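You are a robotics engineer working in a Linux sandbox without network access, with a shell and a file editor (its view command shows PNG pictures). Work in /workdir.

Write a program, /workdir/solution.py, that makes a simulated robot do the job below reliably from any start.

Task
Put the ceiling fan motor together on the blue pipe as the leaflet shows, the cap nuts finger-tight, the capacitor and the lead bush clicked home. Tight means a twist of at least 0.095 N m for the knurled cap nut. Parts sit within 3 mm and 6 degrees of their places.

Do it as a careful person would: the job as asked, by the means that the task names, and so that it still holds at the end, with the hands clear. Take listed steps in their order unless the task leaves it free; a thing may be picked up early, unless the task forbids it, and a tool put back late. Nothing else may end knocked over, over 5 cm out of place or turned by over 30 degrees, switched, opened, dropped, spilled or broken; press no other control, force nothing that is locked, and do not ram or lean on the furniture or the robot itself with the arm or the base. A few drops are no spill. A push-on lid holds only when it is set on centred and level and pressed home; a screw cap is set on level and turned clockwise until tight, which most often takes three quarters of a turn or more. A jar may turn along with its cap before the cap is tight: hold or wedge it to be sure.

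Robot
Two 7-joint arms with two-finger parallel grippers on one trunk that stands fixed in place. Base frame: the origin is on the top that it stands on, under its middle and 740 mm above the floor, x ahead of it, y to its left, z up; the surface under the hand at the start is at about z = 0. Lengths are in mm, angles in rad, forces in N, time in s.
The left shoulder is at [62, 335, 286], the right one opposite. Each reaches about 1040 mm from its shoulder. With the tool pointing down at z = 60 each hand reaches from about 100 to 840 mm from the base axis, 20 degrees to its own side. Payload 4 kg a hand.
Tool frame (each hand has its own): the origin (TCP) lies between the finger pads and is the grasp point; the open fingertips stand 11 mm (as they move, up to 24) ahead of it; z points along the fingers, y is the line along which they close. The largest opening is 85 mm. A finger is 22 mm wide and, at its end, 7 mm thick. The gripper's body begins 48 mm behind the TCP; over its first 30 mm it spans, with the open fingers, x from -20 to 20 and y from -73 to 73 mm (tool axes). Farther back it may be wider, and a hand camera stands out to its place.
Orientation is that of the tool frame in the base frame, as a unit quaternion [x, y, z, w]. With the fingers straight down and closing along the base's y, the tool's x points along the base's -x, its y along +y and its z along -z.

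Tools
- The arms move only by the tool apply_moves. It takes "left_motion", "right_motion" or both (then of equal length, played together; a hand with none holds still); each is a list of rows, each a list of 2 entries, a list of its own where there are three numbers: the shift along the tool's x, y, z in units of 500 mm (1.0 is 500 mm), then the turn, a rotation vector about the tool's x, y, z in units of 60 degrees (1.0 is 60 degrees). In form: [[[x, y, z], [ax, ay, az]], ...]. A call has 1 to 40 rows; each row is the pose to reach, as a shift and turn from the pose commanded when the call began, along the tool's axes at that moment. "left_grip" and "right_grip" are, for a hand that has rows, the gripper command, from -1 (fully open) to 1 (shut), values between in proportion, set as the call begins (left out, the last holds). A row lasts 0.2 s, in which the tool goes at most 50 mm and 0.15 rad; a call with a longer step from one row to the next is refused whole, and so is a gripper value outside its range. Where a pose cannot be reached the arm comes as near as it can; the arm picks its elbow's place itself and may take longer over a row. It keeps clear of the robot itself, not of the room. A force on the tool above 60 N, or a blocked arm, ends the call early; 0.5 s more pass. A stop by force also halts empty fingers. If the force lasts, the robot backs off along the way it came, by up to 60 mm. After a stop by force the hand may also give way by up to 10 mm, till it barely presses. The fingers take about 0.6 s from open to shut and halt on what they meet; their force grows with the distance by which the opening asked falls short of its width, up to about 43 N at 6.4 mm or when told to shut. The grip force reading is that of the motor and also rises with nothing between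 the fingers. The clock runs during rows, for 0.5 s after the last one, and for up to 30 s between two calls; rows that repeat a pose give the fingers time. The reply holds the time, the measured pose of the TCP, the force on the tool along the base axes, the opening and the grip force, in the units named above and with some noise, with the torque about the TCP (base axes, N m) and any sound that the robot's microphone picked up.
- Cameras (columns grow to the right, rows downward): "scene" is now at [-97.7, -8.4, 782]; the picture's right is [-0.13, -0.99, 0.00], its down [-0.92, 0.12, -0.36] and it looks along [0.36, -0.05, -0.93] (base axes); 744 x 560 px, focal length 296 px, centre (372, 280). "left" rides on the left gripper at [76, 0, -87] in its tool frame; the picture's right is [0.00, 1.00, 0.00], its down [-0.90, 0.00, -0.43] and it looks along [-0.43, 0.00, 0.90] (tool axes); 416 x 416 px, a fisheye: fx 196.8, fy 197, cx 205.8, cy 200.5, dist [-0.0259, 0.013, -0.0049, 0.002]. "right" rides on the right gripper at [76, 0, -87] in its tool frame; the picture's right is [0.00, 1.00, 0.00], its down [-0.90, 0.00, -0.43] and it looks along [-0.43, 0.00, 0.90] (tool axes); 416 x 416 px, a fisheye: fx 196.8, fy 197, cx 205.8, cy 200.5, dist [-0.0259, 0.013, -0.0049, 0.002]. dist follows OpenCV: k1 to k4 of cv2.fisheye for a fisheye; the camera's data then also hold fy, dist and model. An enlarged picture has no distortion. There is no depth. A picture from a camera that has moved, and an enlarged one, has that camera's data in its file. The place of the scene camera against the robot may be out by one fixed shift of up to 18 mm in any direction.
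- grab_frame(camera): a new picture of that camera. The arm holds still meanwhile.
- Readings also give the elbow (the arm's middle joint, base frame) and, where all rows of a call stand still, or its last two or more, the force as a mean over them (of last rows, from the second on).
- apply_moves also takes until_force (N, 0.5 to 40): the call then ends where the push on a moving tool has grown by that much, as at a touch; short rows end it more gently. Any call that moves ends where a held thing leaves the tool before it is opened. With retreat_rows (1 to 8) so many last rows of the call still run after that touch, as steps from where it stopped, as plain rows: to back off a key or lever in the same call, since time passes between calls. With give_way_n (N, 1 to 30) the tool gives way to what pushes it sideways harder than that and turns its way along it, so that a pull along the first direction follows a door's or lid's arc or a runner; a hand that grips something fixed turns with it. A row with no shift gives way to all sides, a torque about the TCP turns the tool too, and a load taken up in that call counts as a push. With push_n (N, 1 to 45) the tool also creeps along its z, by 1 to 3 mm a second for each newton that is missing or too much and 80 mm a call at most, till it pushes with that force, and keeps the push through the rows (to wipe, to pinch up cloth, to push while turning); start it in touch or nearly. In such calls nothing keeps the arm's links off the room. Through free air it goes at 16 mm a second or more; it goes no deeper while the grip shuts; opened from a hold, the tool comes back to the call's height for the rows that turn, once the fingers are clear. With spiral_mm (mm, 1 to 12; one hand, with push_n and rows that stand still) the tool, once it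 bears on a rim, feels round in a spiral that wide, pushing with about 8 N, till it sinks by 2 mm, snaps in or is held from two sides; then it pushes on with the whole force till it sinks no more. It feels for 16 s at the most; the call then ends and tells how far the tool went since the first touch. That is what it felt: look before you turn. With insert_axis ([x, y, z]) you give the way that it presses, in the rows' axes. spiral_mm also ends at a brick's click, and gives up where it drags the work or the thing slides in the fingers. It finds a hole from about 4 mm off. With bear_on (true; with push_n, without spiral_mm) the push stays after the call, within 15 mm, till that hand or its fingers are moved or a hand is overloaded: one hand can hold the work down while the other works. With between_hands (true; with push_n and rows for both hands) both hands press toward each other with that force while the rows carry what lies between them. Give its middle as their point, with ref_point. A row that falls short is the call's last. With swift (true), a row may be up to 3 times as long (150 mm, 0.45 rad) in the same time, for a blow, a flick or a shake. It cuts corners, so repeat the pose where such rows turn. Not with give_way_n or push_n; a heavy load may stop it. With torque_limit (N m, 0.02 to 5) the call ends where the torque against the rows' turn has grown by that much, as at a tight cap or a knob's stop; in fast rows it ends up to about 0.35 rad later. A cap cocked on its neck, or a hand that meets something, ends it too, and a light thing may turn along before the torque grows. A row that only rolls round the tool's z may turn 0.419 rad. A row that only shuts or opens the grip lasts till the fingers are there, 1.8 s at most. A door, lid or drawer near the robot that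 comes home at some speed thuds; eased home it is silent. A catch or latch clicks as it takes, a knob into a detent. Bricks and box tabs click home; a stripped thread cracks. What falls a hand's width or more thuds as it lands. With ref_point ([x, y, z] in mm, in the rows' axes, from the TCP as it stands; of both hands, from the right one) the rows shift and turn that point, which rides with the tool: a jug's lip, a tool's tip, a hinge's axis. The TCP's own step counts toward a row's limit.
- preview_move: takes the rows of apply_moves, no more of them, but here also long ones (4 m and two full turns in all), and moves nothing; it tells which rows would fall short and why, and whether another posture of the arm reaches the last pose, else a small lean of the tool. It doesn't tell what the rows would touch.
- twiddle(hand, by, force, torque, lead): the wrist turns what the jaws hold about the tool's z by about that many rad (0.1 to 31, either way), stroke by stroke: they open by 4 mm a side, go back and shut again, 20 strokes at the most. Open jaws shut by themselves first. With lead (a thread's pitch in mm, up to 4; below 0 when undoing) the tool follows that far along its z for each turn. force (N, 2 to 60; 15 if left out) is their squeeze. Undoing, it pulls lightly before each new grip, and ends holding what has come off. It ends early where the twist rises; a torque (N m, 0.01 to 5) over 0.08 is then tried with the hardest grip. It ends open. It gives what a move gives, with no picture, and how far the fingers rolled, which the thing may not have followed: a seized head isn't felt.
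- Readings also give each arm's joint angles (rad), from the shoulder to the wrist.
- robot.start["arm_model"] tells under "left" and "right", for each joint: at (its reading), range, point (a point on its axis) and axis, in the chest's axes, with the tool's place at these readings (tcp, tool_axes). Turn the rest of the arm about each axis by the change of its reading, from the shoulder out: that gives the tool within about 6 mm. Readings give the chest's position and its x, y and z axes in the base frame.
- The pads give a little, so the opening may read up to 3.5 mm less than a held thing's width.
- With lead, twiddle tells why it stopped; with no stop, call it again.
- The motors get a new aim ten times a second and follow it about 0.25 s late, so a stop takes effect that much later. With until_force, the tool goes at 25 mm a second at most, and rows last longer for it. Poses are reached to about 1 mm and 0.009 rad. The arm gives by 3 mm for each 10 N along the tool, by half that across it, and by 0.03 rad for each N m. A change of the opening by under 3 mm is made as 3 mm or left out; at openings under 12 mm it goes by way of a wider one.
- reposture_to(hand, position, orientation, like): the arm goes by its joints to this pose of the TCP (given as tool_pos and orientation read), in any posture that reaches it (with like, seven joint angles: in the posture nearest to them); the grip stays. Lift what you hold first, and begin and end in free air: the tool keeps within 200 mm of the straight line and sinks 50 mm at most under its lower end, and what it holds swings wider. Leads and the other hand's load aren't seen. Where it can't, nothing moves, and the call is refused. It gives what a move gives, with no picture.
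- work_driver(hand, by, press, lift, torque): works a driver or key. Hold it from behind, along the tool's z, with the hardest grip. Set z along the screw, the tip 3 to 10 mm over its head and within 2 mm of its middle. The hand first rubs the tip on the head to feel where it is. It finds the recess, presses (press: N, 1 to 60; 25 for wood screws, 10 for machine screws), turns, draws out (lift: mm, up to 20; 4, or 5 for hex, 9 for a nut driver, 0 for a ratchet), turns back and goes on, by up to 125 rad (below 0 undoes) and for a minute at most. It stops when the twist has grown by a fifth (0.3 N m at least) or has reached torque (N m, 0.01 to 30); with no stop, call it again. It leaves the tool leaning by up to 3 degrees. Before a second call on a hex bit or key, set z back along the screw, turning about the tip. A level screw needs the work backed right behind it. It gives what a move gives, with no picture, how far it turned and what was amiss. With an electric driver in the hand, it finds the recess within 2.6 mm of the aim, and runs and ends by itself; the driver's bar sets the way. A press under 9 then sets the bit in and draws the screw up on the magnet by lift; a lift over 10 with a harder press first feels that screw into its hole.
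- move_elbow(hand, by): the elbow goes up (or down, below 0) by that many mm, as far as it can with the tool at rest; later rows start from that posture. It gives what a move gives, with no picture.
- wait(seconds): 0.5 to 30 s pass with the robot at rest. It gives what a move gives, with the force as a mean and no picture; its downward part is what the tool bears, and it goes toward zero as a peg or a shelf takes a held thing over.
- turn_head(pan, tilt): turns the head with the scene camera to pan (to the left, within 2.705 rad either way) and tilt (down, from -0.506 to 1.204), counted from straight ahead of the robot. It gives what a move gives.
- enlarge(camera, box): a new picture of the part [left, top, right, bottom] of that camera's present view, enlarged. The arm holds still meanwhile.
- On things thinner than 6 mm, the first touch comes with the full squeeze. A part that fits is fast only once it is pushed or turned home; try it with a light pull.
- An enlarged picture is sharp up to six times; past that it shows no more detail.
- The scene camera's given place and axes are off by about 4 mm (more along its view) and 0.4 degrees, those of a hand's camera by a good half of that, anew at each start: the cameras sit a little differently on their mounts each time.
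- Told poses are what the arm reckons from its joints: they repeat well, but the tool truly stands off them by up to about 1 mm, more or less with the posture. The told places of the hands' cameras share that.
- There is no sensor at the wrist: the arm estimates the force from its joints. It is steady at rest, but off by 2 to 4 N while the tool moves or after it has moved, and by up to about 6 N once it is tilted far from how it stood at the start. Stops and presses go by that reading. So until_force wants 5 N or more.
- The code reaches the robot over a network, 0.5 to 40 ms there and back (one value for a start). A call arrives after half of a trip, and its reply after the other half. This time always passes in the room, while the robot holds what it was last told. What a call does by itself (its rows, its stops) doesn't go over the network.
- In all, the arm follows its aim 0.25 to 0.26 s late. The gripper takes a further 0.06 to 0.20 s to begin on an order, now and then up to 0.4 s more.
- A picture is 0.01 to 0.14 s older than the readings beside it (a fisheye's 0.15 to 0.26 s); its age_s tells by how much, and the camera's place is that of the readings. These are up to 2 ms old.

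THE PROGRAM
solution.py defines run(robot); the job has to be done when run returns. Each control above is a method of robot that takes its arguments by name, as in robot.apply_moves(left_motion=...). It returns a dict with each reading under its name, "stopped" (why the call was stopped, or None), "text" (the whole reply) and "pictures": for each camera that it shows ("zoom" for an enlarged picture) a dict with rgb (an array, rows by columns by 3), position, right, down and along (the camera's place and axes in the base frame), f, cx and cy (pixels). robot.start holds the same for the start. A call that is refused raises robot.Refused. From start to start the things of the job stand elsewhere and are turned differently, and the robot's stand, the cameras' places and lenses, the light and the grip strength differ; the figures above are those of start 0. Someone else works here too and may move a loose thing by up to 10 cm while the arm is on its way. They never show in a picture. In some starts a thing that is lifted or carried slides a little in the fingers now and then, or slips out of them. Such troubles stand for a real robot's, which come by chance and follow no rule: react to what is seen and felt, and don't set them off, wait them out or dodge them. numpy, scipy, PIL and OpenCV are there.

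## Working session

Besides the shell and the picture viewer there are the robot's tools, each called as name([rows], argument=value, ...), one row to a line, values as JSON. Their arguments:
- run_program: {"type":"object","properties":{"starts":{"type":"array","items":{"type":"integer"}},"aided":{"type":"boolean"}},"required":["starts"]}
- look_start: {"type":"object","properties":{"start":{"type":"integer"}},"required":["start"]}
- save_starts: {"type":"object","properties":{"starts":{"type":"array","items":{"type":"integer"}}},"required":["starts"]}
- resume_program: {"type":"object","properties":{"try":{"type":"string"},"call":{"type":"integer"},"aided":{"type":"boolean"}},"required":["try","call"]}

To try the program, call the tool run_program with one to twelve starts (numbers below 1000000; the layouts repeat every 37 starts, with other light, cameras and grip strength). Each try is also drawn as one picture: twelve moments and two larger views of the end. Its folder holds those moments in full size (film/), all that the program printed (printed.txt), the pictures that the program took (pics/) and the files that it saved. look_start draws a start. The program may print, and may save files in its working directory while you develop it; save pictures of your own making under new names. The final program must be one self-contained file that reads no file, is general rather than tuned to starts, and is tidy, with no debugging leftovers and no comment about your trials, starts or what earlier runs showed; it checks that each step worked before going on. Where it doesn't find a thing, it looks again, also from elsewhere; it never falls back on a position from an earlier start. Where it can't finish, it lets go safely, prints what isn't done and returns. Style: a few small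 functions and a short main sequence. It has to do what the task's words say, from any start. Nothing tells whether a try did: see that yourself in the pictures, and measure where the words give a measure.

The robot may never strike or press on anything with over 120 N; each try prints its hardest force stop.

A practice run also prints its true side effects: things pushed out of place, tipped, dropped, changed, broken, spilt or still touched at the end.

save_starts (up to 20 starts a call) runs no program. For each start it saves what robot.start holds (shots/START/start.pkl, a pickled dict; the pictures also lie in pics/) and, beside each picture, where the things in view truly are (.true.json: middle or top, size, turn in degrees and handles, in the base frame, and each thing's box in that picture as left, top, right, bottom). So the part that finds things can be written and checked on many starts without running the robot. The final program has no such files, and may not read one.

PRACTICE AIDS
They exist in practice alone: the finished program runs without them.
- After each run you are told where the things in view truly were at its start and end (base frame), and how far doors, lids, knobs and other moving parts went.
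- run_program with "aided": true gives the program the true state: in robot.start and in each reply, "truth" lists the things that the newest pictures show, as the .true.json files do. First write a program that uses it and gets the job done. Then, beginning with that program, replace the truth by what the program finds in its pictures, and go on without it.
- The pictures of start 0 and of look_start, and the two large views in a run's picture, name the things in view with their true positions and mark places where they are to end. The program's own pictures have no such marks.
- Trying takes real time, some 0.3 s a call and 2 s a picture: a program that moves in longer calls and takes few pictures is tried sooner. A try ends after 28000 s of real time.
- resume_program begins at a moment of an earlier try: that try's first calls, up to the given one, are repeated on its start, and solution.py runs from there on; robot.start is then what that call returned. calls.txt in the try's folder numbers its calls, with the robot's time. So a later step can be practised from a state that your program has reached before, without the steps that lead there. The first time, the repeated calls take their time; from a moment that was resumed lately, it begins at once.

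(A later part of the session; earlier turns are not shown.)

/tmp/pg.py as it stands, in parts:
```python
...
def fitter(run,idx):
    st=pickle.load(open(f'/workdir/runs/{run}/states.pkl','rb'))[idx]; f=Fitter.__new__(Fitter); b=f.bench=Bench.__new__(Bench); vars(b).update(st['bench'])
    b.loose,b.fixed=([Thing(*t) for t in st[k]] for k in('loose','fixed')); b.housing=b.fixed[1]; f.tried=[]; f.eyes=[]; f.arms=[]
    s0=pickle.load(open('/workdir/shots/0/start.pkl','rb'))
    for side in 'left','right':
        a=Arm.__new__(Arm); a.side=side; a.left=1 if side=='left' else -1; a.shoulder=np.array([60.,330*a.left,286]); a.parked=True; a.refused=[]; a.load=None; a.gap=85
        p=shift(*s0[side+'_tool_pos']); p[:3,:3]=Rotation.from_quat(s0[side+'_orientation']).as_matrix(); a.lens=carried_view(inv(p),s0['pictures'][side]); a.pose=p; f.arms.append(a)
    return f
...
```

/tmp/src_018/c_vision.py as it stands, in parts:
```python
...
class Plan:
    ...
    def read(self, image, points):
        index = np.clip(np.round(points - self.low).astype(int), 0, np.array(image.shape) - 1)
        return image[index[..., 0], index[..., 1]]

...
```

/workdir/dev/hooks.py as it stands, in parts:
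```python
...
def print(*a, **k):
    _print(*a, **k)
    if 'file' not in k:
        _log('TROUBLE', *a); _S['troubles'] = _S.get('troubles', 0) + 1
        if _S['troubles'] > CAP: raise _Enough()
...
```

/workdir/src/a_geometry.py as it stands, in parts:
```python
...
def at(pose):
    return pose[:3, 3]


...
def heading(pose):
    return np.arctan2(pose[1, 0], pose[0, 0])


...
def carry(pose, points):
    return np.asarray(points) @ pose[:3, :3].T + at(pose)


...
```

```bash
cd /workdir; cat src/g_shop.py
```

```text
# ---------------------------------------------------------------- getting about

def porch(arm):
    return shift(330, 330 * arm.left, 340) @ pointing(0)


def leg_cost(bench, arm, start, end):
    """What speaks against going by the joints from one pose to the next: little room, or a wide swing."""
    a, b = arm.joints_for(start), arm.joints_for(end)
    if a is None or b is None:
        return 1e4
    passed = [arm.pose_for(a + (b - a) * t) for t in np.linspace(0, 1, 25)]
    balls = np.vstack([hand_balls(passed, arm.gap)] + ([load_balls(passed, arm.load)] if arm.load else []))
    room = min(bench.room(balls, bench.loose).min(), (balls[:, 2] - balls[:, 3]).min() - 40)
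    track, line = np.array([at(pose) for pose in passed]), np.linspace(at(start), at(end), 25)
    swing = max(length(track[:, None] - line).min(1).max() - 190, line[:, 2].min() - track[:, 2].min() - 45)
    return 10 * max(0, 20 - room) + max(0, swing)


def routes(bench, arm, pose):
    """Ways from where the hand is to a pose, each a list of poses, the best first."""
    middle = shift(330, 120 * arm.left, 340) @ pointing(-.66 * arm.left)
    above, ahead = [shift(z=90) @ arm.pose, shift(z=90) @ pose], [arm.swung(arm.pose, 0), arm.swung(pose, 0)]
    ways = [[], above[:1], above[1:], [middle], [porch(arm)], ahead[:1], ahead[1:], above, [above[0], middle, above[1]],
            [ahead[0], middle], [middle, ahead[1]]]
    while ways:
        best = cheapest([(rank, rank) for rank in range(len(ways))], lambda rank, _: sum(
            leg_cost(bench, arm, a, b) for a, b in zip([arm.pose, *ways[rank]], [*ways[rank], pose])))
        yield ways.pop(best) + [pose]


def go(bench, arm, pose):
    """Takes a hand to a pose in free air, by a way round where the direct one is tight or refused."""
    if alike(arm.pose, pose, 40, .2):
        return arm.move(pose)
    withdraw(arm, [])
    for route in islice(routes(bench, arm, pose), 4):
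        with suppress(NoWay):
            for point in route:
                arm.jump(point)
            return
    arm.refused.append(wrist_of(pose))
    raise Failed('the arm finds no way there')


def haul(bench, arm, pose):
    """Carries the load low and straight to a pose, or over the top where that way is not open."""
    passed = arm.line(pose, 20)
    balls = np.vstack([hand_balls(passed, arm.gap), load_balls(passed, arm.load)])
    if bench.room(balls, bench.loose).min() < 6 or not arm.can_follow(passed):
        withdraw(arm, [lifted(arm.pose)])
        go(bench, arm, lifted(pose))
    arm.move(pose)


def withdraw(arm, poses):
    """Backs out through these poses and up to travelling height, also where a move ends early."""
    for pose in poses + [None]:
        for _ in range(2):
            goal = lifted(arm.pose, arm.load) if pose is None else pose
            if not alike(arm.pose, goal, 6, .06):
                arm.glide(goal)


def park(bench, arm):
    """Takes a hand up, out of the way of the other one and of the head's view."""
    if not arm.parked:
        go(bench, arm, porch(arm)) if bench else arm.jump(porch(arm))
        arm.jump(shift(550, 330 * arm.left, 620) @ pointing(0, 1.3))
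        arm.parked = True


def viewpoint(bench, arms, points, eyes, favourite):
    """An arm and a pose that aim its camera at the first point and show the others, away from these places if it can."""
    options = []
    for arm, yaw, lean in product(arms, FULL_TURN[::2], (0, -.35, .245, .7)):
        tool = shift(z=CLEAR + 25) @ pointing(yaw, lean)
        eye, sight = arm.camera(tool)['position'], tool[:3, :3] @ (-.15, 0, 1)
        pose = shift(*(points[0] - eye - sight * (points[0, 2] - eye[2]) / sight[2])) @ tool
        nearness = sum(length(arm.camera(pose)['position'] - used) < 110 for used in eyes)
        options.append((6 * lean ** 2 + 10 * nearness + 30 * (arm is not favourite), (arm, pose)))

    def further_cost(option, limit):
        arm, pose = option
        cost, eye = path_cost(bench, arm, [pose], OPEN, bench.loose), arm.camera(pose)['position']
        return cost + (cost < limit and 16 * np.mean([bench.hidden(eye, point, bench.loose) for point in points]))

    return cheapest(options, further_cost)


def round_about(point, radius):
    return point + raised(np.vstack([(0, 0), ring(radius, count=6)]), 0)


# ---------------------------------------------------------------- measuring and fitting one part

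def check_hold(arm):
    """Looks how the load sits in the fingers, since it may have slid; only what shows across the line of sight counts."""
    kind, held = arm.load.kind, arm.pose @ arm.load.pose
    sunk = [shift(z=-depth) @ held for depth in np.arange(0, min(25, kind.height - kind.grip), 3)]
    view = arm.look(np.vstack([outline(arm.camera(arm.pose), pose, kind.edges)[0] for pose in sunk]))
    pivot = shift(*carry(held, (kind.grip + 5) * UP) - at(arm.pose)) @ arm.pose
    points = np.vstack([outline(view, held, kind.edges)[0], at(held)])

    def measure(pose, spread=(.7, .2, .3, .005, .015, .02), reach=2.5):
        def slid(x):
            return pivot @ shift(*x[:3]) @ turn(*x[3:5]) @ inv(pivot) @ pose @ turn(z=x[5])

        x, quality = fit(lambda x: [(view, slid(x), kind.edges)], spread, reach)
        moved = np.cross(carry(slid(x) @ inv(held), points) - points, unit(points - view['position']))
        return quality, length(moved).max(), slid(x)

    quality, moved, pose = measure(held)
    if quality < .6 or moved > 1.5:
        sunk = [turned_to_studs([view], pose, -RED, 2) if arm.load.name == 'cover' else pose for pose in sunk[1:]]
        others = [measure(held, (1.2, .3, 4, .005, .08, .08), 6), *map(measure, sunk)]
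        quality, moved, pose = max((quality + .1 * (moved < 1.5), moved, pose), *others, key=lambda result: result[0])
    if quality > .25 and moved > .8:
        arm.load.pose = inv(arm.pose) @ pose


def misplacement(bench, arm, step):
    """How the step's guide has moved from its place, by a close look."""
    edges, height = step.guide
    expected = bench.site @ shift(z=height)
    found, quality = sought(arm.look_at(expected, edges), expected, edges, (1.5, 1.5, .2, 0, 0, .03), 3, .5)
    return found @ inv(expected) if quality > .25 else np.eye(4)


def lower(arm, step, seat):
    """Lowers the load to its seat, and feels round for the way in if it comes to rest too high."""
    def tool(foot):
        return at_height(seat, foot) @ inv(arm.load.pose)

    arm.heard_snap, highest = False, step.held + step.slack
    arm.move(tool(step.entry + 25))
    arm.move(tool(step.entry + 4))
    arm.feel(tool(step.held - 2.5))
    if arm.foot() > highest:
        check_hold(arm)
    for _ in range(2):
        if arm.foot() > highest and step.finish != 'screw':
            arm.spiral()
            if arm.foot() > step.held:
                arm.feel(shift(z=step.held - 2.5 - arm.foot()) @ arm.pose)
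    if arm.foot() > highest or not arm.holds(arm.load.kind):
        raise Failed('it did not go down into its place')


def click(arm, site):
    """Presses the load until it is heard to snap, and rocks it under the push if it binds."""
    for force in 12, 20, 30:
        if not arm.heard_snap:
            arm.feel(shift(z=-10 - force / 2) @ arm.pose, force, 1)
    start, pivot = arm.pose, shift(*carry(arm.pose @ arm.load.pose, 4 * UP)) @ turn(z=heading(site))
    for force, (outwards, sideways) in product((16, 30), ring(.045, count=6)):
        if not arm.heard_snap:
            goal = pivot @ turn(sideways, outwards) @ inv(pivot) @ start
            arm.call('apply_moves', push_n=force, **arm.rows(arm.line(goal, 1) + [goal] * 4))
    if not arm.heard_snap:
        name, arm.load = arm.load.name, None
        arm.grip(KINDS[name].width + SPARE)
        raise Stuck(f'the {name} did not click home')


def straighten(arm, site):
    """Sets the load upright, turning it about the shaft at the height of its foot."""
    hub = shift(*at(site)[:2], arm.foot())
    arm.glide(hub @ turn(*np.cross((arm.pose @ arm.load.pose)[:3, 2], UP)) @ inv(hub) @ arm.pose)


def turn_back(arm, step, site):
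    """Brings a load back to its bearing if it has dragged the housing or the clip round."""
    for _ in range(3):
        x, y, _ = at(inv(site) @ arm.pose @ arm.load.pose)
        angle = np.angle(complex(x, y) / complex(*step.xy))
        if abs(angle) > .025:
            arm.grip(0)
            arm.glide(site @ turn(z=-angle) @ inv(site) @ arm.pose)


def start_thread(arm, step):
    """Turns a nut on a little under a light push, and tries it with a light pull."""
    arm.call('apply_moves', push_n=6, **arm.rows([arm.pose @ turn(z=.35 * k) for k in (1, 2)]))
    pushed = arm.pose
    arm.feel(shift(z=7) @ pushed, 8, 1)
    if not alike(arm.pose, pushed, 2.2, .1) or not arm.holds(arm.load.kind):
        take_off(arm, step)
        raise Failed('the thread did not take')


def screw(arm, step, site):
    """Runs a nut down until it is tight; takes it off again if it binds at once or never."""
    kind, nut = arm.load.kind, arm.pose @ arm.load.pose
    arm.load.pose = inv(grip_pose(kind, 0, 0, kind.grip, 0))
    for count in range(5):
        foot = max(step.home + 1.5, step.held - 2.7 * count)
        tool = shift(*at(nut)[:2], foot) @ turn(z=heading(arm.pose)) @ inv(arm.load.pose)
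        if count or not alike(arm.pose, tool, 2, .04):
            arm.grip(kind.width + 8)
            arm.feel(tool)
        stopped = arm.call('twiddle', hand=arm.side, by=25, force=15, torque=.15, lead=.8)
        turn_back(arm, step, site)
        nut = arm.pose @ arm.load.pose
        if stopped:
            break
    if not (stopped and 'torque' in stopped and count):
        take_off(arm, step)
        raise Failed('it did not run down tight')


def take_off(arm, step):
    """Lifts a nut clear of the studs, and unscrews it as long as it holds on."""
    for _ in range(5):
        arm.grip(0)
        arm.feel(shift(z=max(3, step.entry + 8 - arm.foot())) @ arm.pose, 8, 1)
        if not arm.holds(arm.load.kind):
            break
        if arm.foot() > step.entry + 6:
            return
        arm.call('twiddle', hand=arm.side, by=-25, force=30, lead=-.8)
    arm.grip(arm.load.kind.width + SPARE)


def is_seated(arm, thing):
    edges = thing.kind.edges
    view = arm.look_at(thing.pose, edges)
    for xy in np.vstack([(0, 0), ring(2, count=4)]):
        found, quality = refine([view], shift(*xy) @ thing.pose, edges, (1, 1, 1.5, 0, 0, .03))
        if quality > (.5 if thing.name == 'washer' else .3) and alike(found, thing.pose, 3, .09):
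            return True
    return False


# ---------------------------------------------------------------- the fitter

class Fitter:
    def __init__(self, robot):
        self.robot, self.arms = robot, [Arm(robot, 'left'), Arm(robot, 'right')]
        self.head_error, self.bench = np.zeros(3), None
        self.tried = []     # the arms and tool poses that were used in vain in this step
        self.eyes = []      # where the hand cameras have looked from in this step
        self.chances = 0    # how often the part may still be offered to its seat as it is held

    def holder(self):
        return next((arm for arm in self.arms if arm.load), None)

    def at_work(self):
        """The arm that is not parked."""
        return self.arms[self.arms[0].parked]

    def doubt(self, arm, pose):
        return sum(20 * alike(pose, tried, 50, .6) + 10 * (apart(pose, tried) < 120) for used, tried in self.tried if used is arm)

    def travel(self, arm, pose):
        for other in self.arms:
            if other is not arm:
                park(self.bench, other)
        if arm.parked:
            arm.jump(porch(arm))
        (haul if arm.load and arm.load.name == 'housing' else go)(self.bench, arm, pose)

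    # ------------------------------------------------------------ finding things

    def head_view(self, points):
        pixels = project(self.head, points)
        box = np.clip([pixels.min(0), pixels.max(0)], 0, self.head['rgb'].shape[1::-1]).ravel()
        view = self.robot.enlarge(camera='scene', box=box.tolist())['pictures']['zoom']
        return dict(view, position=view['position'] + self.head_error)

    def table_plan(self):
        for arm in self.arms:
            park(self.bench, arm)
        self.robot.turn_head(pan=0, tilt=1.204)
        self.head = self.robot.grab_frame(camera='scene')['pictures']['scene']
        tiles = [self.head_view(raised(middle + patch((-265, 265), (-255, 255)), 0))
                 for middle in patch((110, 620), (-440, 40, 520))]
        return Plan(tiles + [dict(self.head, position=self.head['position'] + self.head_error)], (-200, -750), (1000, 800))

    def survey(self):
        self.bench.start_over(self.table_plan())

    def prepare(self):
        """Finds the housing, learns from it how the three cameras sit, and then finds the parts."""
        self.bench = Bench(self.table_plan())
        housing = self.bench.housing
        view = self.head_view(carry(housing.pose, raised(ring(100), housing.kind.level)))
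        from_head = refine([view], housing.pose, housing.kind.edges, (6, 6, 12, 0, 0, 0), 4)[0]
        for arm in self.arms:
            self.calibrate(arm)
        self.head_error += at(self.bench.housing.pose) - at(from_head)
        self.survey()

    def calibrate(self, arm):
        """Looks at the empty housing from four sides: that gives its place and the error of the hand's camera."""
        pose, kind, views = self.bench.housing.pose, KINDS['housing'], []
        away = at(pose) - arm.shoulder
        for twist, back, height in (-2.36, 0, 215), (-.79, 70, 200), (.79, 0, 135), (2.36, 0, 215):
            tool = shift(*at(pose)[:2], height) @ pointing(np.arctan2(away[1], away[0]) + twist) @ shift(x=-back)
            if arm.joints_for(tool) is not None:
                self.travel(arm, tool)
                views.append(arm.look(carry(pose, raised(ring(90 if views else 120), kind.level))))
            if len(views) == 1:
                for _, found in Plan(views, at(pose)[:2] - 200, at(pose)[:2] + 200).find(HOUSING_ON_PIPE)[:1]:
                    pose = at_height(found, ON_PIPE) @ turn(z=heading(pose))
        if len(views) > 2:
            x, quality = fit(lambda x: [(corrected(view, x[:6]), shift(*x[6:]) @ pose, kind.edges) for view in views],
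                             (2, 2, 2, .004, .004, .004, 4, 4), 14)
            if quality < .5:
                raise Failed('the housing does not look as it should')
            arm.lens_error += x[:6]
            views = [corrected(view, x[:6]) for view in views]
            pose = turned_to_studs(views, shift(*x[6:]) @ pose, STEEL, 59)
            self.bench.set_site(refine(views, pose, STUD_ENDS, (0, 0, 0, 0, 0, .02), 2)[0])

    def vantage(self, points, favourite):
        """Takes a hand, this one if it can, to a new place from which most of the points are seen."""
        choice = viewpoint(self.bench, self.arms, points, self.eyes, favourite)
        if not choice:
< truncated lines 320-348 >
....get(thing.name, 0)
        top, views = carry(thing.pose, kind.height * UP), []
        for _ in range(count):
            arm = self.vantage(round_about(top, 10), self.at_work()) if views else self.at_work()
            views.append(arm.look(np.vstack([round_about(at(thing.pose), 1.3 * kind.radius + 10), round_about(top, kind.radius)])))
        if fallen:
            thing.pose = tumbled(views, thing)
            if kind.mouth and thing.pose[2, 2] > .8 and clearness(views, thing.pose[None], [kind.mouth], .8)[0] < .2:
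                thing.name = 'upturned ' + thing.name
        if thing.name == 'cover':
            pose = refine(views, thing.pose, kind.edges[:1], (3, 3, fallen, .02 * fallen, .02 * fallen, 0), 5)[0]
            thing.pose = turned_to_studs(views, pose, -RED, 2)
        if thing.name == 'housing':
            thing.pose = turned_to_studs(views, refine(views, thing.pose, kind.edges, (6, 6, 6, .1, .1, 0), 8)[0], STEEL, 59)
        if thing.name == 'leaning stator':
            thing.name = 'stator'
            thing.pose = refine(views, tilted_stator(views, thing.pose), thing.kind.edges, (2, 2, 2, .03, .03, 0), 4)[0]

    # ------------------------------------------------------------ planning

    def plan_fit(self, arm, load, step):
        """The seat, turned as suits the arm best, or None if the load cannot be fitted as it is held."""
        if step.aside or load.name != step.name or -load.pose[2, 2] < np.cos(load.kind.lean):
            return None
        seats = [step.seat(self.bench.site, yaw) for yaw in step.yaws]
        options = [(self.doubt(arm, seat @ inv(load.pose)), seat) for seat in seats]
        return cheapest(options, lambda seat, _: path_cost(
            self.bench, arm, way_to_fit(seat, step, load), load.kind.width + SPARE, self.bench.others(load)))

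    def plan_rest(self, arm, load):
        """The tool pose that stands the load on a free place where both hands can take it again, or None."""
        bench, gap, release = self.bench, load.kind.width + SPARE, letting_go(load)
        _, part, grip, _ = min(ways_to_hold(Thing(load.name, release @ load.pose)), key=lambda way: way[0])

        def further_cost(place, limit):
            cost = path_cost(bench, arm, [place @ release, lifted(place @ release, load)], gap, bench.loose)
            if cost > limit:
                return cost
            again = [path_cost(bench, other, [place @ part.pose @ grip, lifted(place @ part.pose @ grip)], gap, bench.loose)
                     for other in self.arms]
            return cost + min(*again, 40) + min(max(again), 20) / 4

        yaws = [heading(bench.site)] if load.name == 'housing' else FULL_TURN[::2]
        places = [(cost, shift(*xy) @ turn(z=yaw)) for cost, xy in bench.free_spots(load.kind.radius) for yaw in yaws]
        place = cheapest([(cost + self.doubt(arm, place @ release), place) for cost, place in places], further_cost)
        return None if place is None else place @ release

    def parts_for(self, step):
        """The parts that the step can use, but for those that were often tried in vain."""
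        return [thing for thing in self.bench.loose if step.takes(thing) and not self.bench.is_fixed(thing)
                and sum(apart(thing.pose, tried) < 30 for _, tried in self.tried) < 6]

    def plan_grasp(self, step):
        """The best way to take a part for this step, or None."""
        def further_cost(grasp, limit):
            arm, others, path = grasp.arm, self.bench.others(grasp.thing), way_to_pick(grasp)
            cost = path_cost(self.bench, arm, path, grasp.gap, others)
            if cost < limit:
                eye = arm.camera(path[1])['position']
                cost += min(30, crowding(self.bench, load_balls(between(path)[1:], grasp.load), others))
                cost += 3 * sum(self.bench.hidden(eye, point, others) for point in grasp.thing.rims()[:12:3])
            return cost + 12 * (cost < limit and (not grasp.firm or self.plan_fit(arm, grasp.load, step) is None))

        return cheapest([(cost + 20 * (1 - thing.score) + self.doubt(arm, part.pose @ grip), Grasp(arm, thing, part, grip, firm))
                         for thing in self.parts_for(step) for cost, part, grip, firm in ways_to_hold(thing)
                         for arm in self.arms], further_cost)

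    def sight(self, step):
        """Finds a part for the step, looks at it and its neighbours from above and plans the grasp."""
        looked, studied = None, []
        for _ in range(10):
            grasp = self.plan_grasp(step)
            thing = grasp.thing if grasp else next((thing for thing in self.parts_for(step) if thing not in studied), None)
            if thing in studied:
                return grasp
            if not thing:
                break
            if looked is not None and apart(thing.pose, looked) < 60:
                self.study(thing)
                studied.append(thing)
            else:
                looked, top = thing.pose, at(thing.pose) + (thing.kind.height + 3) * UP
                self.look_into(round_about(top, thing.kind.radius), grasp and grasp.arm)
        raise Missing(f'no {step.name} was found where it can be taken')

    # ------------------------------------------------------------ handling

    def pick(self, step):
        grasp = self.sight(step)
        arm, part, kind, path = grasp.arm, grasp.part, grasp.part.kind, way_to_pick(grasp)
        self.tried.append((arm, grasp.pose))
        grasp.thing.score = 0
        self.travel(arm, path[2])
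        if not arm.can_follow(path[1::-1]):
            raise Failed('the arm cannot get there')
        arm.grip(grasp.gap)
        try:
            arm.move(path[1])
            pose = locate(arm.look_at(part.pose, kind.edges), part) if kind.edges else part.pose
            if pose is None:
                raise Failed('it is not there as expected')
            part.pose = pose
            arm.move(grasp.pose @ shift(z=-50))
            arm.feel(grasp.pose, 8, 4)
            if not alike(arm.pose, grasp.pose, 2.5, .03):
                raise Failed('the fingers met something')
            if grasp.flush:
                arm.feel(shift(z=-3.5) @ grasp.pose, 6, 1)
            arm.grip(0)
            if not arm.holds(kind):
                arm.grip(grasp.gap)
                raise Failed('the fingers did not get it')
            self.take_over(grasp)
            if step.finish == 'screw' and arm.foot() > step.home - 10:
                take_off(arm, step)
        finally:
            withdraw(arm, [arm.pose @ shift(z=-60)] if arm.load else path[1:2])
        if not arm.holds(kind):
            raise Failed('it slipped out')

    def take_over(self, grasp):
        """Notes the part as held, centred by the closing pads, and the place under it as not yet seen."""
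        pose = inv(grasp.arm.pose) @ grasp.part.pose
        grasp.arm.load = Thing(grasp.part.name, shift(y=-(inv(grasp.arm.pose) @ grasp.pose)[1, 3]) @ pose)
        self.bench.loose.remove(grasp.thing)
        if grasp.thing.kind.radius > 50:
            self.bench.unseen = np.vstack([self.bench.unseen, at(grasp.thing.pose)[:2] + patch(*[range(-40, 41, 10)] * 2)])
        self.tried.pop()
        self.chances = 3 * grasp.firm

    def set_down(self, arm):
        load, pose = arm.load, self.plan_rest(arm, arm.load)
        if pose is None:
            raise Failed('there is no place to set it down')
        self.tried.append((arm, pose))
        self.travel(arm, lifted(pose, load))
        if not arm.can_follow([pose]):
            raise Failed('the arm cannot get there')
        try:
            highest = (pose @ load.pose)[2, 3] + 6
            arm.move(shift(z=30) @ pose)
            arm.feel(shift(z=-5) @ pose, 6)
            if arm.foot() > highest and load.kind.edges:
                check_hold(arm)
            if arm.foot() > highest or not arm.holds(load.kind):
                raise Failed('it did not get down to the table')
            standing = arm.pose @ load.pose
            arm.grip(load.kind.width + SPARE + 6)
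            arm.load = None
            self.bench.loose.append(Thing(load.name, shift(*at(standing)[:2]) @ turn(z=heading(standing))))
            self.tried.pop()
        finally:
            withdraw(arm, [])

    def put(self, arm, step, seat):
        path, felt = way_to_fit(seat, step, arm.load), False
        self.tried.append((arm, seat @ inv(arm.load.pose)))
        self.chances -= 1
        self.travel(arm, path[3])
        try:
            arm.move(path[2])
            check_hold(arm)
            moved = misplacement(self.bench, arm, step)
            seat, site = moved @ seat, shift(*at(moved @ self.bench.site) - at(self.bench.site)) @ self.bench.site
            lower(arm, step, seat)
            if step.finish == 'click':
                click(arm, site)
                straighten(arm, site)
            if step.finish == 'screw':
                start_thread(arm, step)
                self.chances = 0
                screw(arm, step, site)
            if any(step.xy):
                turn_back(arm, step, site)
                seat = shift(*at(arm.pose @ arm.load.pose)[:2], step.home) @ turn(z=heading(seat))
            arm.grip(arm.load.kind.width + SPARE)
            arm.load, felt = None, step.name != 'washer'
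            withdraw(arm, [shift(z=50) @ arm.pose])
        except Failed:
            if step.finish or not arm.lost_load():
                raise
            print(f'{step.name}: it slipped out over its place')
        finally:
            withdraw(arm, [])
        self.confirm(arm, Thing(step.name, seat), felt, bool(step.finish))

    def confirm(self, arm, fitted, felt, fast):
        """Looks whether the part sits in its place; one that was felt to go home is doubted only if it turns up elsewhere."""
        for _ in range(3):
            if is_seated(arm, fitted):
                return self.bench.fixed.append(fitted)
            self.eyes.append(arm.camera(arm.pose)['position'])
            with suppress(Failed):
                arm = self.vantage(round_about(carry(fitted.pose, (fitted.kind.level + 8) * UP), 10), arm)
        if not fast:
            known = self.bench.count(fitted.name)
            if not felt:
                self.bench.upset.add(fitted.name)
            self.survey()
            if not felt or self.bench.count(fitted.name) > known:
                raise Failed('it is not to be seen in its place')
        print(f'{fitted.name}: it was felt to go home, but the pictures do not bear that out')
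        self.bench.fixed.append(fitted)

    def recover(self, name):
        """Allows for a part of this name having fallen, and looks for it if it has left the fingers."""
        self.bench.upset.add(name)
        if self.holder() and self.holder().lost_load():
            self.survey()

    # ------------------------------------------------------------ the job

    def handle(self, step):
        """Takes a part for the step and fits it, setting it down for a better grip where that is needed."""
        self.tried = []
        for _ in range(16):
            arm = self.holder()
            try:
                if not arm:
                    self.pick(step)
                elif self.chances and (seat := self.plan_fit(arm, arm.load, step)) is not None:
                    return self.put(arm, step, seat)
                elif step.aside:
                    return self.set_down(arm)
                else:
                    self.set_down(arm)
            except (Missing, Stuck):
                raise
            except Failed as trouble:
                print(f'{step.name}: {trouble}')
                self.recover(step.name)
        raise Failed(f'the {step.name} could not be put in its place')

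    def put_aside(self, thing):
        with suppress(Missing):
            self.handle(Step(thing.part, aside=thing))

    def install(self, step):
        """Carries out a step; where its part cannot be had, looks anew, searches, and clears away what may be in the way."""
        cleared, self.eyes = [], []
        for attempt in range(6):
            with suppress(Missing):
                return self.handle(step)
            if attempt % 2:
                if step.name in self.bench.upset:
                    self.look_into(round_about(at(self.bench.site) + 85 * UP, 60))
                self.search([step.name] * (1 + (attempt > 1) * self.bench.count(step.name)))
                continue
            for thing in [t for t in self.bench.in_the_way(step.name) if attempt and t.part not in cleared][:1]:
                cleared.append(thing.part)
                self.put_aside(thing)
            self.survey()
        self.handle(step)

    def take_stock(self):
        """Makes sure of the small parts before the housing is filled, since some may lie in the pipe under it."""
        self.search(SMALL_PARTS)
        if self.bench.lacks(SMALL_PARTS):
            self.empty_pipe()

    def empty_pipe(self):
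        """Lifts the housing off, takes out what lies in the pipe and puts the housing back."""
        bench = self.bench
        bench.loose.append(replace(bench.fixed.pop()))
        self.put_aside(bench.housing)
        for _ in range(6):
            self.look_into(round_about(at(bench.site) + 5 * UP, 53))
            inside = [thing for thing in bench.loose if thing.part in SMALL_PARTS and apart(thing.pose, bench.site) < 60]
            if inside:
                self.put_aside(inside[0])
            elif not bench.lacks(SMALL_PARTS):
                break
        self.put_back_housing()

    def put_back_housing(self):
        """Sets the housing on the pipe, and does it again if it has come down turned."""
        bench, site = self.bench, self.bench.site
        for left in 2, 1, 0:
            self.install(HOUSING)
            self.calibrate(self.at_work())
            if not left or alike(bench.site, site, 5, .08):
                return
            bench.loose.append(bench.housing)
            bench.set_site(site)
            bench.fixed.pop()

    def stand_clear(self):
        """Sets down what is still held and takes both hands away."""
        for arm, _ in product(self.arms, range(3)):
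            try:
                if arm.load:
                    self.set_down(arm)
                park(self.bench, arm)
            except Failed as trouble:
                print(f'{arm.side} hand: {trouble}')
                if arm.load:
                    arm.lost_load()


def run(robot):
    fitter, steps = Fitter(robot), list(STEPS)
    try:
        try:
            fitter.prepare()
        except Failed as trouble:
            print(f'Looking again, since {trouble}')
            fitter.prepare()
        fitter.take_stock()
        while steps:
            fitter.install(steps[0])
            steps.pop(0)
    except Failed as trouble:
        print(f'Stopped, since {trouble}. Not fitted:', ', '.join(step.name for step in steps))
    fitter.stand_clear()
```

```bash
cd /workdir; cat src/b_parts.py; /tmp/L 035_start38 515 640 200 | head -150
```

```text
# ---------------------------------------------------------------- the things on the table

@dataclass
class Kind:
    """What a thing looks like, what room it takes and how it is held."""
    solids: tuple             # upright tubes: x, y, inner radius, outer radius, bottom, top
    level: float              # height of the marks
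    marks: tuple = ()         # (colour, points seen from above), the first round; '-red' is any but red
    yaws: tuple = (0.,)       # headings that look different
    least: float = .5         # how well the marks must agree
    edges: tuple = ()
    mouth: tuple = ()         # an edge that is not seen when it is upside down
    width: float = 0.         # between the pads
    grip: float = 2.          # height of the fingertips over the foot
    sides: tuple = FULL_TURN  # where the hand camera may be
    leans: tuple = (0, .17, -.17, .35, -.35, .52, -.52, .75, -.75)
    lean: float = .55         # how far the hand may lean against the axis while fitting it

    @property
    def radius(self):
        return max(np.hypot(x, y) + outer for x, y, _, outer, _, _ in self.solids)

    @property
    def height(self):
        return max(solid[-1] for solid in self.solids)


def rod(radius, top, x=0., y=0., bottom=0.):
    return x, y, -1e3, radius, bottom, top


def edge(contrast, *profile, xy=(0, 0)):
    """The outline of a turned shape, a profile of (radius, height); a radius below 0 is a hole's."""
    return np.array(contrast), np.array(profile, float), np.array([*xy, 0.])


LIGHT, RED, BRASS, BLUE, STEEL = np.array([[.6, .6, .6], [.8, -.8, 0], [.4, .4, -.8], [-.6, 0, .6], [0, .5, .8]])
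PIPE = np.array([-.8, .3, .5])
STUDS = 53.4 * np.array([(1, 1), (-1, -1), (1, -1), (-1, 1)])
STUD_ENDS = tuple(edge(STEEL, (2.4, 59.5), (3, 58.9), (3, 52), xy=xy) for xy in STUDS)
ON_PIPE = 38.    # height of the housing's foot
RIDGE, LEDGE = 15., 8.    # heights of the washers' rail
CUP = 31.5       # from the shaft to the cup of the clip
HALF_TURN = tuple(np.arange(36) * np.pi / 36)

LEAFLET = Kind(
    (rod(100, 0),), 10, yaws=tuple(np.radians(a + b) for a in range(0, 360, 90) for b in range(-15, 16, 3)),
    marks=(('neutral', disc(8)), ('neutral', patch((-6, 4), range(-195, 196, 15))),
           ('table', patch((-22,), range(-195, 196, 15))), ('table', patch((-10, 0), (-240, 240)))))
KINDS = {
    'pipe': Kind(
        ((0, 0, 59.5, 69.5, 0, 48.5), *(rod(14, 4, x) for x in (-82, 82))), 48.5,
        edges=(edge(PIPE, (69.5, 0), (69.5, 48.5)), edge(-LIGHT, (59.5, 48.5)), edge(-PIPE, (-59.5, 0), (-59.5, 48.5)))),
    'housing': Kind(
        (rod(69, 6), (0, 0, 56.5, 69, 0, 45), (0, 0, 56.5, 83, 32, 45), *(rod(3, 60, *xy, 45) for xy in STUDS)), 45,
        least=.3, width=42, grip=7, leans=(0,),
        marks=(('ruddy', ring(75, count=32)), ('grey', ring(61, count=32)), ('-ruddy', ring(61)), ('-ruddy', ring(92))),
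        edges=(edge(RED, (83, 45)), edge(-RED, (66.2, 45)), edge(LIGHT, (21.05, 12)))),
    'cover': Kind(
        (rod(83, 3.6), rod(63, 11), rod(23, 24)), 3, width=45, grip=13,
        marks=(('ruddy', np.vstack([ring(79, count=32), ring(58)])), ('-ruddy', ring(88, count=32)), ('-copper', ring(46))),
        edges=(edge(RED, (83, 0), (83, 3.5)), edge(LIGHT, (22.5, 24)),
               *(edge(-RED, (-3.6, 0), (-3.6, 3.5), xy=xy) for xy in STUDS))),
    'stator': Kind(
        (rod(56, 40), rod(7, 118)), 36, width=12, grip=74,
        edges=(edge(-LIGHT, (3.4, 118)), edge(LIGHT, (11.15, 37)))),
    'leaning stator': Kind(
        (rod(56, 60), rod(35, 122)), 36, least=.42, width=12, grip=74,
        marks=(('warm', np.vstack([ring(46, count=32), ring(31)])), ('-warm', disc(18)), ('-warm', ring(66)))),
    'rail': Kind(
        tuple(rod(24, 11, x) for x in range(-60, 61, 30)), 6, yaws=HALF_TURN,
        marks=(('warm', disc(10)), ('warm', patch(range(-72, 73, 12), (-16, 16))),
               ('-warm', patch(range(-72, 73, 12), (-29, 29))), ('-warm', patch((-90, 90), (-10, 0, 10))))),
    'rest': Kind(
        (rod(35, 25),), 25,
        marks=(('wood', ring(29)), ('wood', ring(25)), ('wood', ring(18)), ('table', ring(48)))),
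    'clip': Kind(
        (rod(11, 16), rod(17, 16, CUP)), 16, yaws=tuple(np.arange(48) * np.pi / 24), width=21, grip=3,
        marks=(('white', ring(8.5)), ('white', ring(15, CUP)), ('-white', disc(3)),
               ('-white', np.vstack([ring(15)[3:-2], ring(21, CUP)[np.r_[-5:6]]]))),
        edges=(edge(LIGHT, (10.5, 16)), edge(-LIGHT, (6.3, 16)), edge(LIGHT, (16.7, 16), xy=(CUP, 0))),
        mouth=edge(-LIGHT, (14, 16), xy=(CUP, 0)), sides=tuple(np.radians((-20, 0, 20, 160, 180, 200)))),
    'lying capacitor': Kind(
        tuple(rod(15, 27, x) for x in (-13, 0, 13)), 17, yaws=HALF_TURN, width=27, grip=4, sides=(0, np.pi),
        marks=(('grey', disc(9)), ('white', patch(range(-20, 21, 5), (-4, 4))),
               ('grey', patch(range(-20, 21, 5), (-9, 9))), ('table', patch(range(-20, 21, 5), (-19, 19))),
               ('-white', patch((-29, 29), (-8, 0, 8))))),
    'blue bearing': Kind(
        (rod(17.5, 11),), 11, least=.35, width=35,
        marks=(('bluer', ring(12.5)), ('lighter', ring(16)), ('lighter', ring(9)), ('-bluer', ring(7)), ('-lighter', ring(20))),
        edges=(edge(-BLUE, (10.4, 11)), edge(BLUE, (14.7, 11)))),
    'black bearing': Kind(
        (rod(16, 10),), 10, least=.35, width=32, grip=4,
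        marks=(('lighter', ring(14.4)), ('lighter', ring(7.5)), ('-bluer', ring(12)),
               *(('-lighter', ring(radius)) for radius in (4, 11, 18))),
        edges=(edge(LIGHT, (8.8, 10)), edge(-LIGHT, (13.2, 10)))),
    'capacitor': Kind(
        (rod(13.5, 48),), 48, width=27, grip=26, lean=.1,
        marks=(('white', ring(12.5)), ('neutral', disc(9)), ('-white', disc(9)), ('-neutral', ring(19)),
               ('table', ring(40))),
        edges=(edge(-LIGHT, (11.4, 48)),)),
    'spacer': Kind(
        (rod(11, 9),), 9, least=.6, width=22,
        marks=(('yellower', ring(9.6)), ('-yellower', disc(2)), *((other, ring(18)) for other in ('-yellower', '-warm', '-white'))),
        edges=(edge(BRASS, (11, 0), (11, 9)), edge(-LIGHT, (8.2, 9)))),
    'bush': Kind(
        (rod(10, 14),), 7, least=.8, width=20, grip=3, lean=.1,
        marks=(('dark', disc(8)), ('-dark', ring(18)), ('-neutral', ring(21))),
        edges=(edge(-LIGHT, (10, 0), (10, 13), (9, 14)), edge(-LIGHT, (3, 14))), mouth=edge(-LIGHT, (3, 14))),
    'nut': Kind(
        (rod(7, 15),), 7, least=.6, width=13.5, grip=3.5, lean=.1,
        marks=(('brass', disc(5)), ('-brass', ring(14))),
        edges=(edge(BRASS, (6.9, 0), (6.9, 8), (6.7, 10), (5.9, 12.2), (4.5, 13.8), (2.4, 14.8), (0, 15)),)),
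    'washer': Kind(
        (rod(7, 3),), 18, width=14, grip=.5,
        marks=(('red', ring(5.2)), ('-red', ring(11))),
        edges=(edge(RED, (7.1, 0), (7.1, 3)), edge(-RED, (-3.3, 0), (-3.3, 3)))),
}
KINDS['upturned clip'] = replace(KINDS['clip'], marks=(), grip=1, sides=(0,), leans=(1.13, 1.))
KINDS['upturned bush'] = replace(KINDS['bush'], marks=(), grip=1, leans=(1.13, 1.),
                                 edges=(edge(-LIGHT, (10, 1), (10, 14)), edge(-LIGHT, (6.4, 14))))
HOUSING_ON_PIPE = replace(KINDS['housing'], level=ON_PIPE + KINDS['housing'].level, least=.5)


@dataclass(eq=False)
class Thing:
    name: str
    pose: np.ndarray
    score: float = 1.          # 0 once it was not there when it was to be taken
    suspected: bool = False    # it only seems to lie on another thing, or was seen better elsewhere

    @property
    def kind(self):
        return KINDS[self.name]

    @property
    def part(self):
        """Its name, however it lies."""
        attitude, _, name = self.name.partition(' ')
        return name if attitude in ('lying', 'leaning', 'upturned') else self.name

    def stands_for(self, old):
        """Whether this is a new sight of an old thing."""
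        distance = apart(self.pose, old.pose)
        if self.part == old.part:
            return distance < old.kind.radius + 15
        return distance < 8 and 'rail' not in (self.name, old.name)

    def solids(self):
        """Its tubes in the base frame."""
        tubes = np.array(self.kind.solids, float)
        middles = carry(self.pose, raised(tubes[:, :2], 0))
        return np.column_stack([middles[:, :2], tubes[:, 2:4], tubes[:, 4:] + self.pose[2, 3]])

    def bottom(self):
        return min(carry(self.pose, raised(ring(outer, x), z))[:, 2].min() for x, _, _, outer, *ends in self.kind.solids for z in ends)

    def rims(self):
        """Points round it and under it."""
        rims = [raised(ring(outer, x, 12), min(top, 30)) for x, _, _, outer, _, top in self.kind.solids]
        return carry(self.pose, np.vstack([*rims, np.zeros(3)]))


515 . repos r  [ 330.2 -329.6  339.6] F [ 0.7 -0.4  0.5] gap 25.6  
516 . repos r  [ 495.4 -113.   214.7] F [-2.  -0.2  0.3] gap 25.6  
517 . apply r {'right_grip': -1.0} [ 495.8 -113.4  215.5] F [-0.8  0.2 -1.2] gap 85.3  
518 sight right capacitor [535.3 -74.6 13.5 | tilt 90.0 yaw -107.2] tool [525.9 -105.0 30.0 | tilt 25.3 yaw -107.2]
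519 . repos r  [ 518.2 -129.2  211.1] F [-1.5  0.2  0.9] gap 85.3  
521 . apply r {'right_grip': 0.08} [ 518.  -129.3  212.2] F [-1.9  0.1  0.1] gap 39.7  
522 . apply r  [ 518.  -129.7   83.3] F [-2.   1.1  3.2] gap 39.7  
523 fit locate q 0.35 x 0.26 -1.60 -0.001 -0.002 [535.5 -76.2 13.5 | tilt 89.9 yaw -107.0] 
523 fit locate q 0.35 x -0.67 0.14 -0.001 0.003 0.001 [539.1 -74.5 13.5 | tilt 89.9 yaw 72.8] 
523 fit locate q 0.27 x 0.57 -0.90 -0.003 [538.1 -71.6 13.5 | tilt 90.0 yaw -106.2] 
523 fit locate q 0.82 x -0.60 -3.25 -0.008 0.019 0.009 [532.4 -74.0 13.5 | tilt 89.5 yaw 72.3] 
523 fit locate q 0.77 x 1.36 0.26 0.015 [532.1 -74.4 13.5 | tilt 90.0 yaw 72.3] 
523 fit locate q 0.43 x 0.72 1.74 0.003 -0.006 [533.7 -76.8 13.5 | tilt 89.7 yaw -107.2] 
523 fit locate q 0.30 x -1.65 1.84 0.002 0.010 0.001 [535.9 -76.7 13.5 | tilt 90.0 yaw 73.2] 
524 . apply r  [ 515.7 -125.6   74.9] F [-1.6  0.1  1.2] gap 39.7  
525 . apply r {'until_force': 8} [ 522.9 -103.7   30.1] F [-1.  -0.5  1.4] gap 39.7  
526 . apply r {'right_grip': 1.0} [ 522.8 -103.6   30. ] F [-1.3 -0.4  1.4] gap 27.3  
527 . apply r  [ 514.5 -128.5   83.8] F [-0.9 -0.3  0.3] gap 0.0 stopped in row 5 (right hand): the held thing left the tool 
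528 . apply r  [ 515.1 -128.8  211.7] F [-1.8  0.5  1.3] gap 0.0  
528 TROUBLE capacitor: it slipped out
529 . wait  
529 survey
530 . repos r  [ 329.6 -329.9  339.7] F [-1.7  1.7  0.2] gap 0.0  
531 . repos r  [ 550.3 -329.8  619.9] F [-3.1 -2.3  2. ] gap 0.0  
539 survey
547 handle capacitor
547 look_into [384.7  95.8  85. ]
548 . repos l  [329.8 329.7 339.9] F [0.1 1.6 0.4] gap 32.8  
549 . repos l  [347.  117.5 214.9] F [-0.1  2.5  1.6] gap 32.8  
550 . apply l {'left_grip': -1.0} [347.7 117.6 214.8] F [-0.1  1.6  1.5] gap 85.3  
551 search 
551 look_into [437.7 151.3   5. ]
552 . repos l  [410.7 136.2 214.9] F [-1.3 -1.  -0.7] gap 85.3  
553 look_into [447.7  51.3   5. ]
554 . repos l  [491.4  51.7 214.9] F [-0.8  0.2 -0.1] gap 85.3  
555 look_into [137.7 371.3   5. ]
556 . repos l  [175.2 393.6 214.8] F [ 0.1 -0.2  0.5] gap 85.3  
557 look_into [207.7 561.3   5. ]
558 . repos l  [206.5 530.3 215.2] F [-0.9  0.1 -0.6] gap 85.3  
559 look_into [ 127.7 -368.7    5. ]
560 . repos l  [329.6 119.6 339.9] F [-0.1  1.3  0.7] gap 85.3  
561 . repos l  [ 302.2 -268.6  215.3] F [0.7 0.6 1. ] gap 85.3  
562 look_into [707.7 331.3   5. ]
563 . repos l  [330.3 330.3 339.9] F [-0.6 -0.1 -0.9] gap 85.3  
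564 . repos l  [680.8 347.3 214.2] F [-0.7 -0.2  1.1] gap 85.3  
565 look_into [447.7 -98.7   5. ]
566 . repos l  [329.7 330.3 339.7] F [ 2.7 -0.6  0.5] gap 85.3  
567 . repos l  [432.4 -71.9 214.6] F [0.  0.8 0.4] gap 85.3  
568 handle capacitor
568 look_into [ 547.5 -120.    30. ] 
569 . repos l  [329.4 330.6 340.6] F [-0.1 -0.1  0.1] gap 85.3  
570 . repos l  [550.2 330.2 620. ] F [ 1.9  0.5 -2.6] gap 85.3  
571 . repos r  [ 329.6 -329.8  339.8] F [0.1 0.8 0.5] gap 0.0  
572 . repos r  [ 574.4 -134.6  214.9] F [-2.2  0.6  0.1] gap 0.0  
573 . apply r {'right_grip': -1.0} [ 574.4 -134.7  215.1] F [-2.4  0.1  0.1] gap 84.8  
574 survey
575 . repos r  [ 329.6 -329.6  340.5] F [-0.5 -0.9  1.4] gap 84.8  
576 . repos r  [ 549.5 -330.5  620.6] F [-2.2 -2.1  2. ] gap 84.8  
584 handle capacitor
584 look_into [ 548.8 -118.4   30. ] 
585 . repos r  [ 329.8 -329.9  340. ] F [-0.3 -0.5  1.3] gap 84.8  
586 . repos r  [ 549.6 -149.1  214.9] F [-1.5  0.4  0.2] gap 84.8  
587 look_into [384.7  95.8  85. ]
588 . repos r  [384.1  95.3 214.6] F [-0.8 -1.3  2.2] gap 84.8  
589 search 
589 look_into [457.7 121.3   5. ]
590 . repos r  [ 329.2 -330.4  340.4] F [-1.   0.1  1.5] gap 84.8  
591 . repos r  [ 550.4 -329.4  619.7] F [-3.6 -4.2  1.1] gap 84.8  
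592 . repos l  [330.1 329.7 339.7] F [ 0.3  1.1 -0.3] gap 85.3  
593 . repos l  [495.6 143.9 214.5] F [-0.1 -1.6 -0.3] gap 85.3  
594 look_into [137.7 371.3   5. ]
595 . repos l  [176.2 349.6 215.5] F [ 0.6 -2.   1.6] gap 85.3  
596 look_into [207.7 571.3   5. ]
597 . repos l  [251.7 572.1 215. ] F [-0.4  1.4  0.2] gap 85.3  
598 look_into [ 127.7 -368.7    5. ]
599 . repos l  [330.1 329.8 339.7] F [-0.5  1.4 -1. ] gap 85.3  
600 . repos l  [549.9 329.9 619.8] F [0.5 0.7 0.1] gap 85.3  
601 . repos r  [ 330.1 -330.1  339.9] F [-1.2  0.  -0.1] gap 84.8  
602 . repos r  [ 165.6 -390.1  215. ] F [-1.2  0.3 -0.1] gap 84.8  
603 look_into [707.7 331.3   5. ]
604 . repos r  [ 330.4 -330.2  340.6] F [-1.7  0.2  0.5] gap 84.8  
605 . repos r  [ 550.  -329.6  620.2] F [-2.4 -2.2  2. ] gap 84.8  
606 . repos l  [330.2 329.6 340.3] F [ 2.1  1.5 -0.3] gap 85.3  
607 . repos l  [685.1 368.9 214.9] F [-0.4 -1.1  1.8] gap 85.3  
608 look_into [447.7 -98.7   5. ]
609 . repos l  [330.1 329.8 340. ] F [ 0.5  0.7 -1.3] gap 85.3  
610 . repos l  [ 409.9 -121.3  215.5] F [0.9 0.8 0.1] gap 85.3  
611 handle capacitor
611 look_into [ 547.4 -116.3   30. ] 
612 . repos l  [531.7 -89.9 215.4] F [ 0.2 -1.2  0.8] gap 85.3  
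613 survey
614 . repos l  [329.7 330.  339.5] F [ 2.4 -0.2  0.1] gap 85.3  
615 . repos l  [550.  330.5 619.9] F [ 1.4 -1.5  0.2] gap 85.3  
623 handle capacitor
623 look_into [ 546.4 -121.2   30. ] 
624 . repos r  [ 329.8 -330.2  340.3] F [-0.1  0.   1.2] gap 84.8  
625 . repos r  [385.3 -27.4 214.8] F [-1.2 -2.9  4.4] gap 84.8  
626 look_into [384.7  95.8  85. ]
627 . repos r  [384.8  94.8 215.3] F [-1.8  0.1  1.1] gap 84.8  
628 search 
628 look_into [437.7 151.3   5. ]
629 . repos r  [ 330.1 -329.9  339.9] F [ 0.5 -0.3  0.4] gap 84.8  
630 . repos r  [ 550.3 -329.7  620.6] F [-2.9 -3.5  3. ] gap 84.8  
631 . repos l  [329.9 330.  339.7] F [1.3 1.  0.9] gap 85.3  
632 . repos l  [459.5 189.6 214.7] F [-0.2  0.9  1.1] gap 85.3  
633 look_into [137.7 371.3   5. ]
634 . repos l  [136.6 415.4 215.1] F [-0.2  0.1 -0.7] gap 85.3  
635 look_into [447.7  51.3   5. ]
636 . repos l  [272.2 -49.4 215.1] F [2.8 1.4 1.4] gap 85.3  
637 look_into [207.7 551.3   5. ]
638 . repos l  [382.2 449.8 214.8] F [-0.1 -1.1  2. ] gap 85.3  
639 look_into [ 127.7 -368.7    5. ]
640 . repos l  [ 198.9 -328.   215. ] F [-0.8 -0.9 -0.3] gap 85.3  
```

```bash
cd /workdir; cat > /tmp/u1.py <<'E'
exec(open('/tmp/pg.py').read().split("if __name__")[0])
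f=fitter('035_start38',14)
b=f.bench
print('leaflet',at(b.leaflet),np.degrees(heading(b.leaflet)),'site',at(b.site),'walls',b.walls)
for t in b.loose: print(t.name,at(t.pose),np.degrees(heading(t.pose)),t.score)
print(carry(inv(b.leaflet),np.array([[547,-118,0.]])))
E
OMP_NUM_THREADS=1 python3 /tmp/u1.py; cat runs/035_start38/printed.txt | tail -40; ls runs/035_start38
```

```text
leaflet [577.96 113.64   0.  ] -2.2799999999999994 site [384.73  95.8    0.  ] walls [[ -42.34 -518.72]
 [ 792.29  707.89]]
rail [301.78 327.38   0.  ] 91.27659574468093 1.0
rest [407.02 -85.86   0.  ] 0.0 1.0
lying capacitor [526.24 -96.09   0.  ] -110.27777777777777 0.6388900876045227
bush [500.55 -30.83   0.  ] 0.0 0.998431384563446
[[ -21.72 -232.69    0.  ]]
nut: the thread did not take
clip: it slipped out
capacitor: it slipped out
Stopped, since no capacitor was found where it can be taken. Not fitted: capacitor, bush
calls.txt
film.png
fits.pkl
log.txt
printed.txt
solution.py
states.pkl
```

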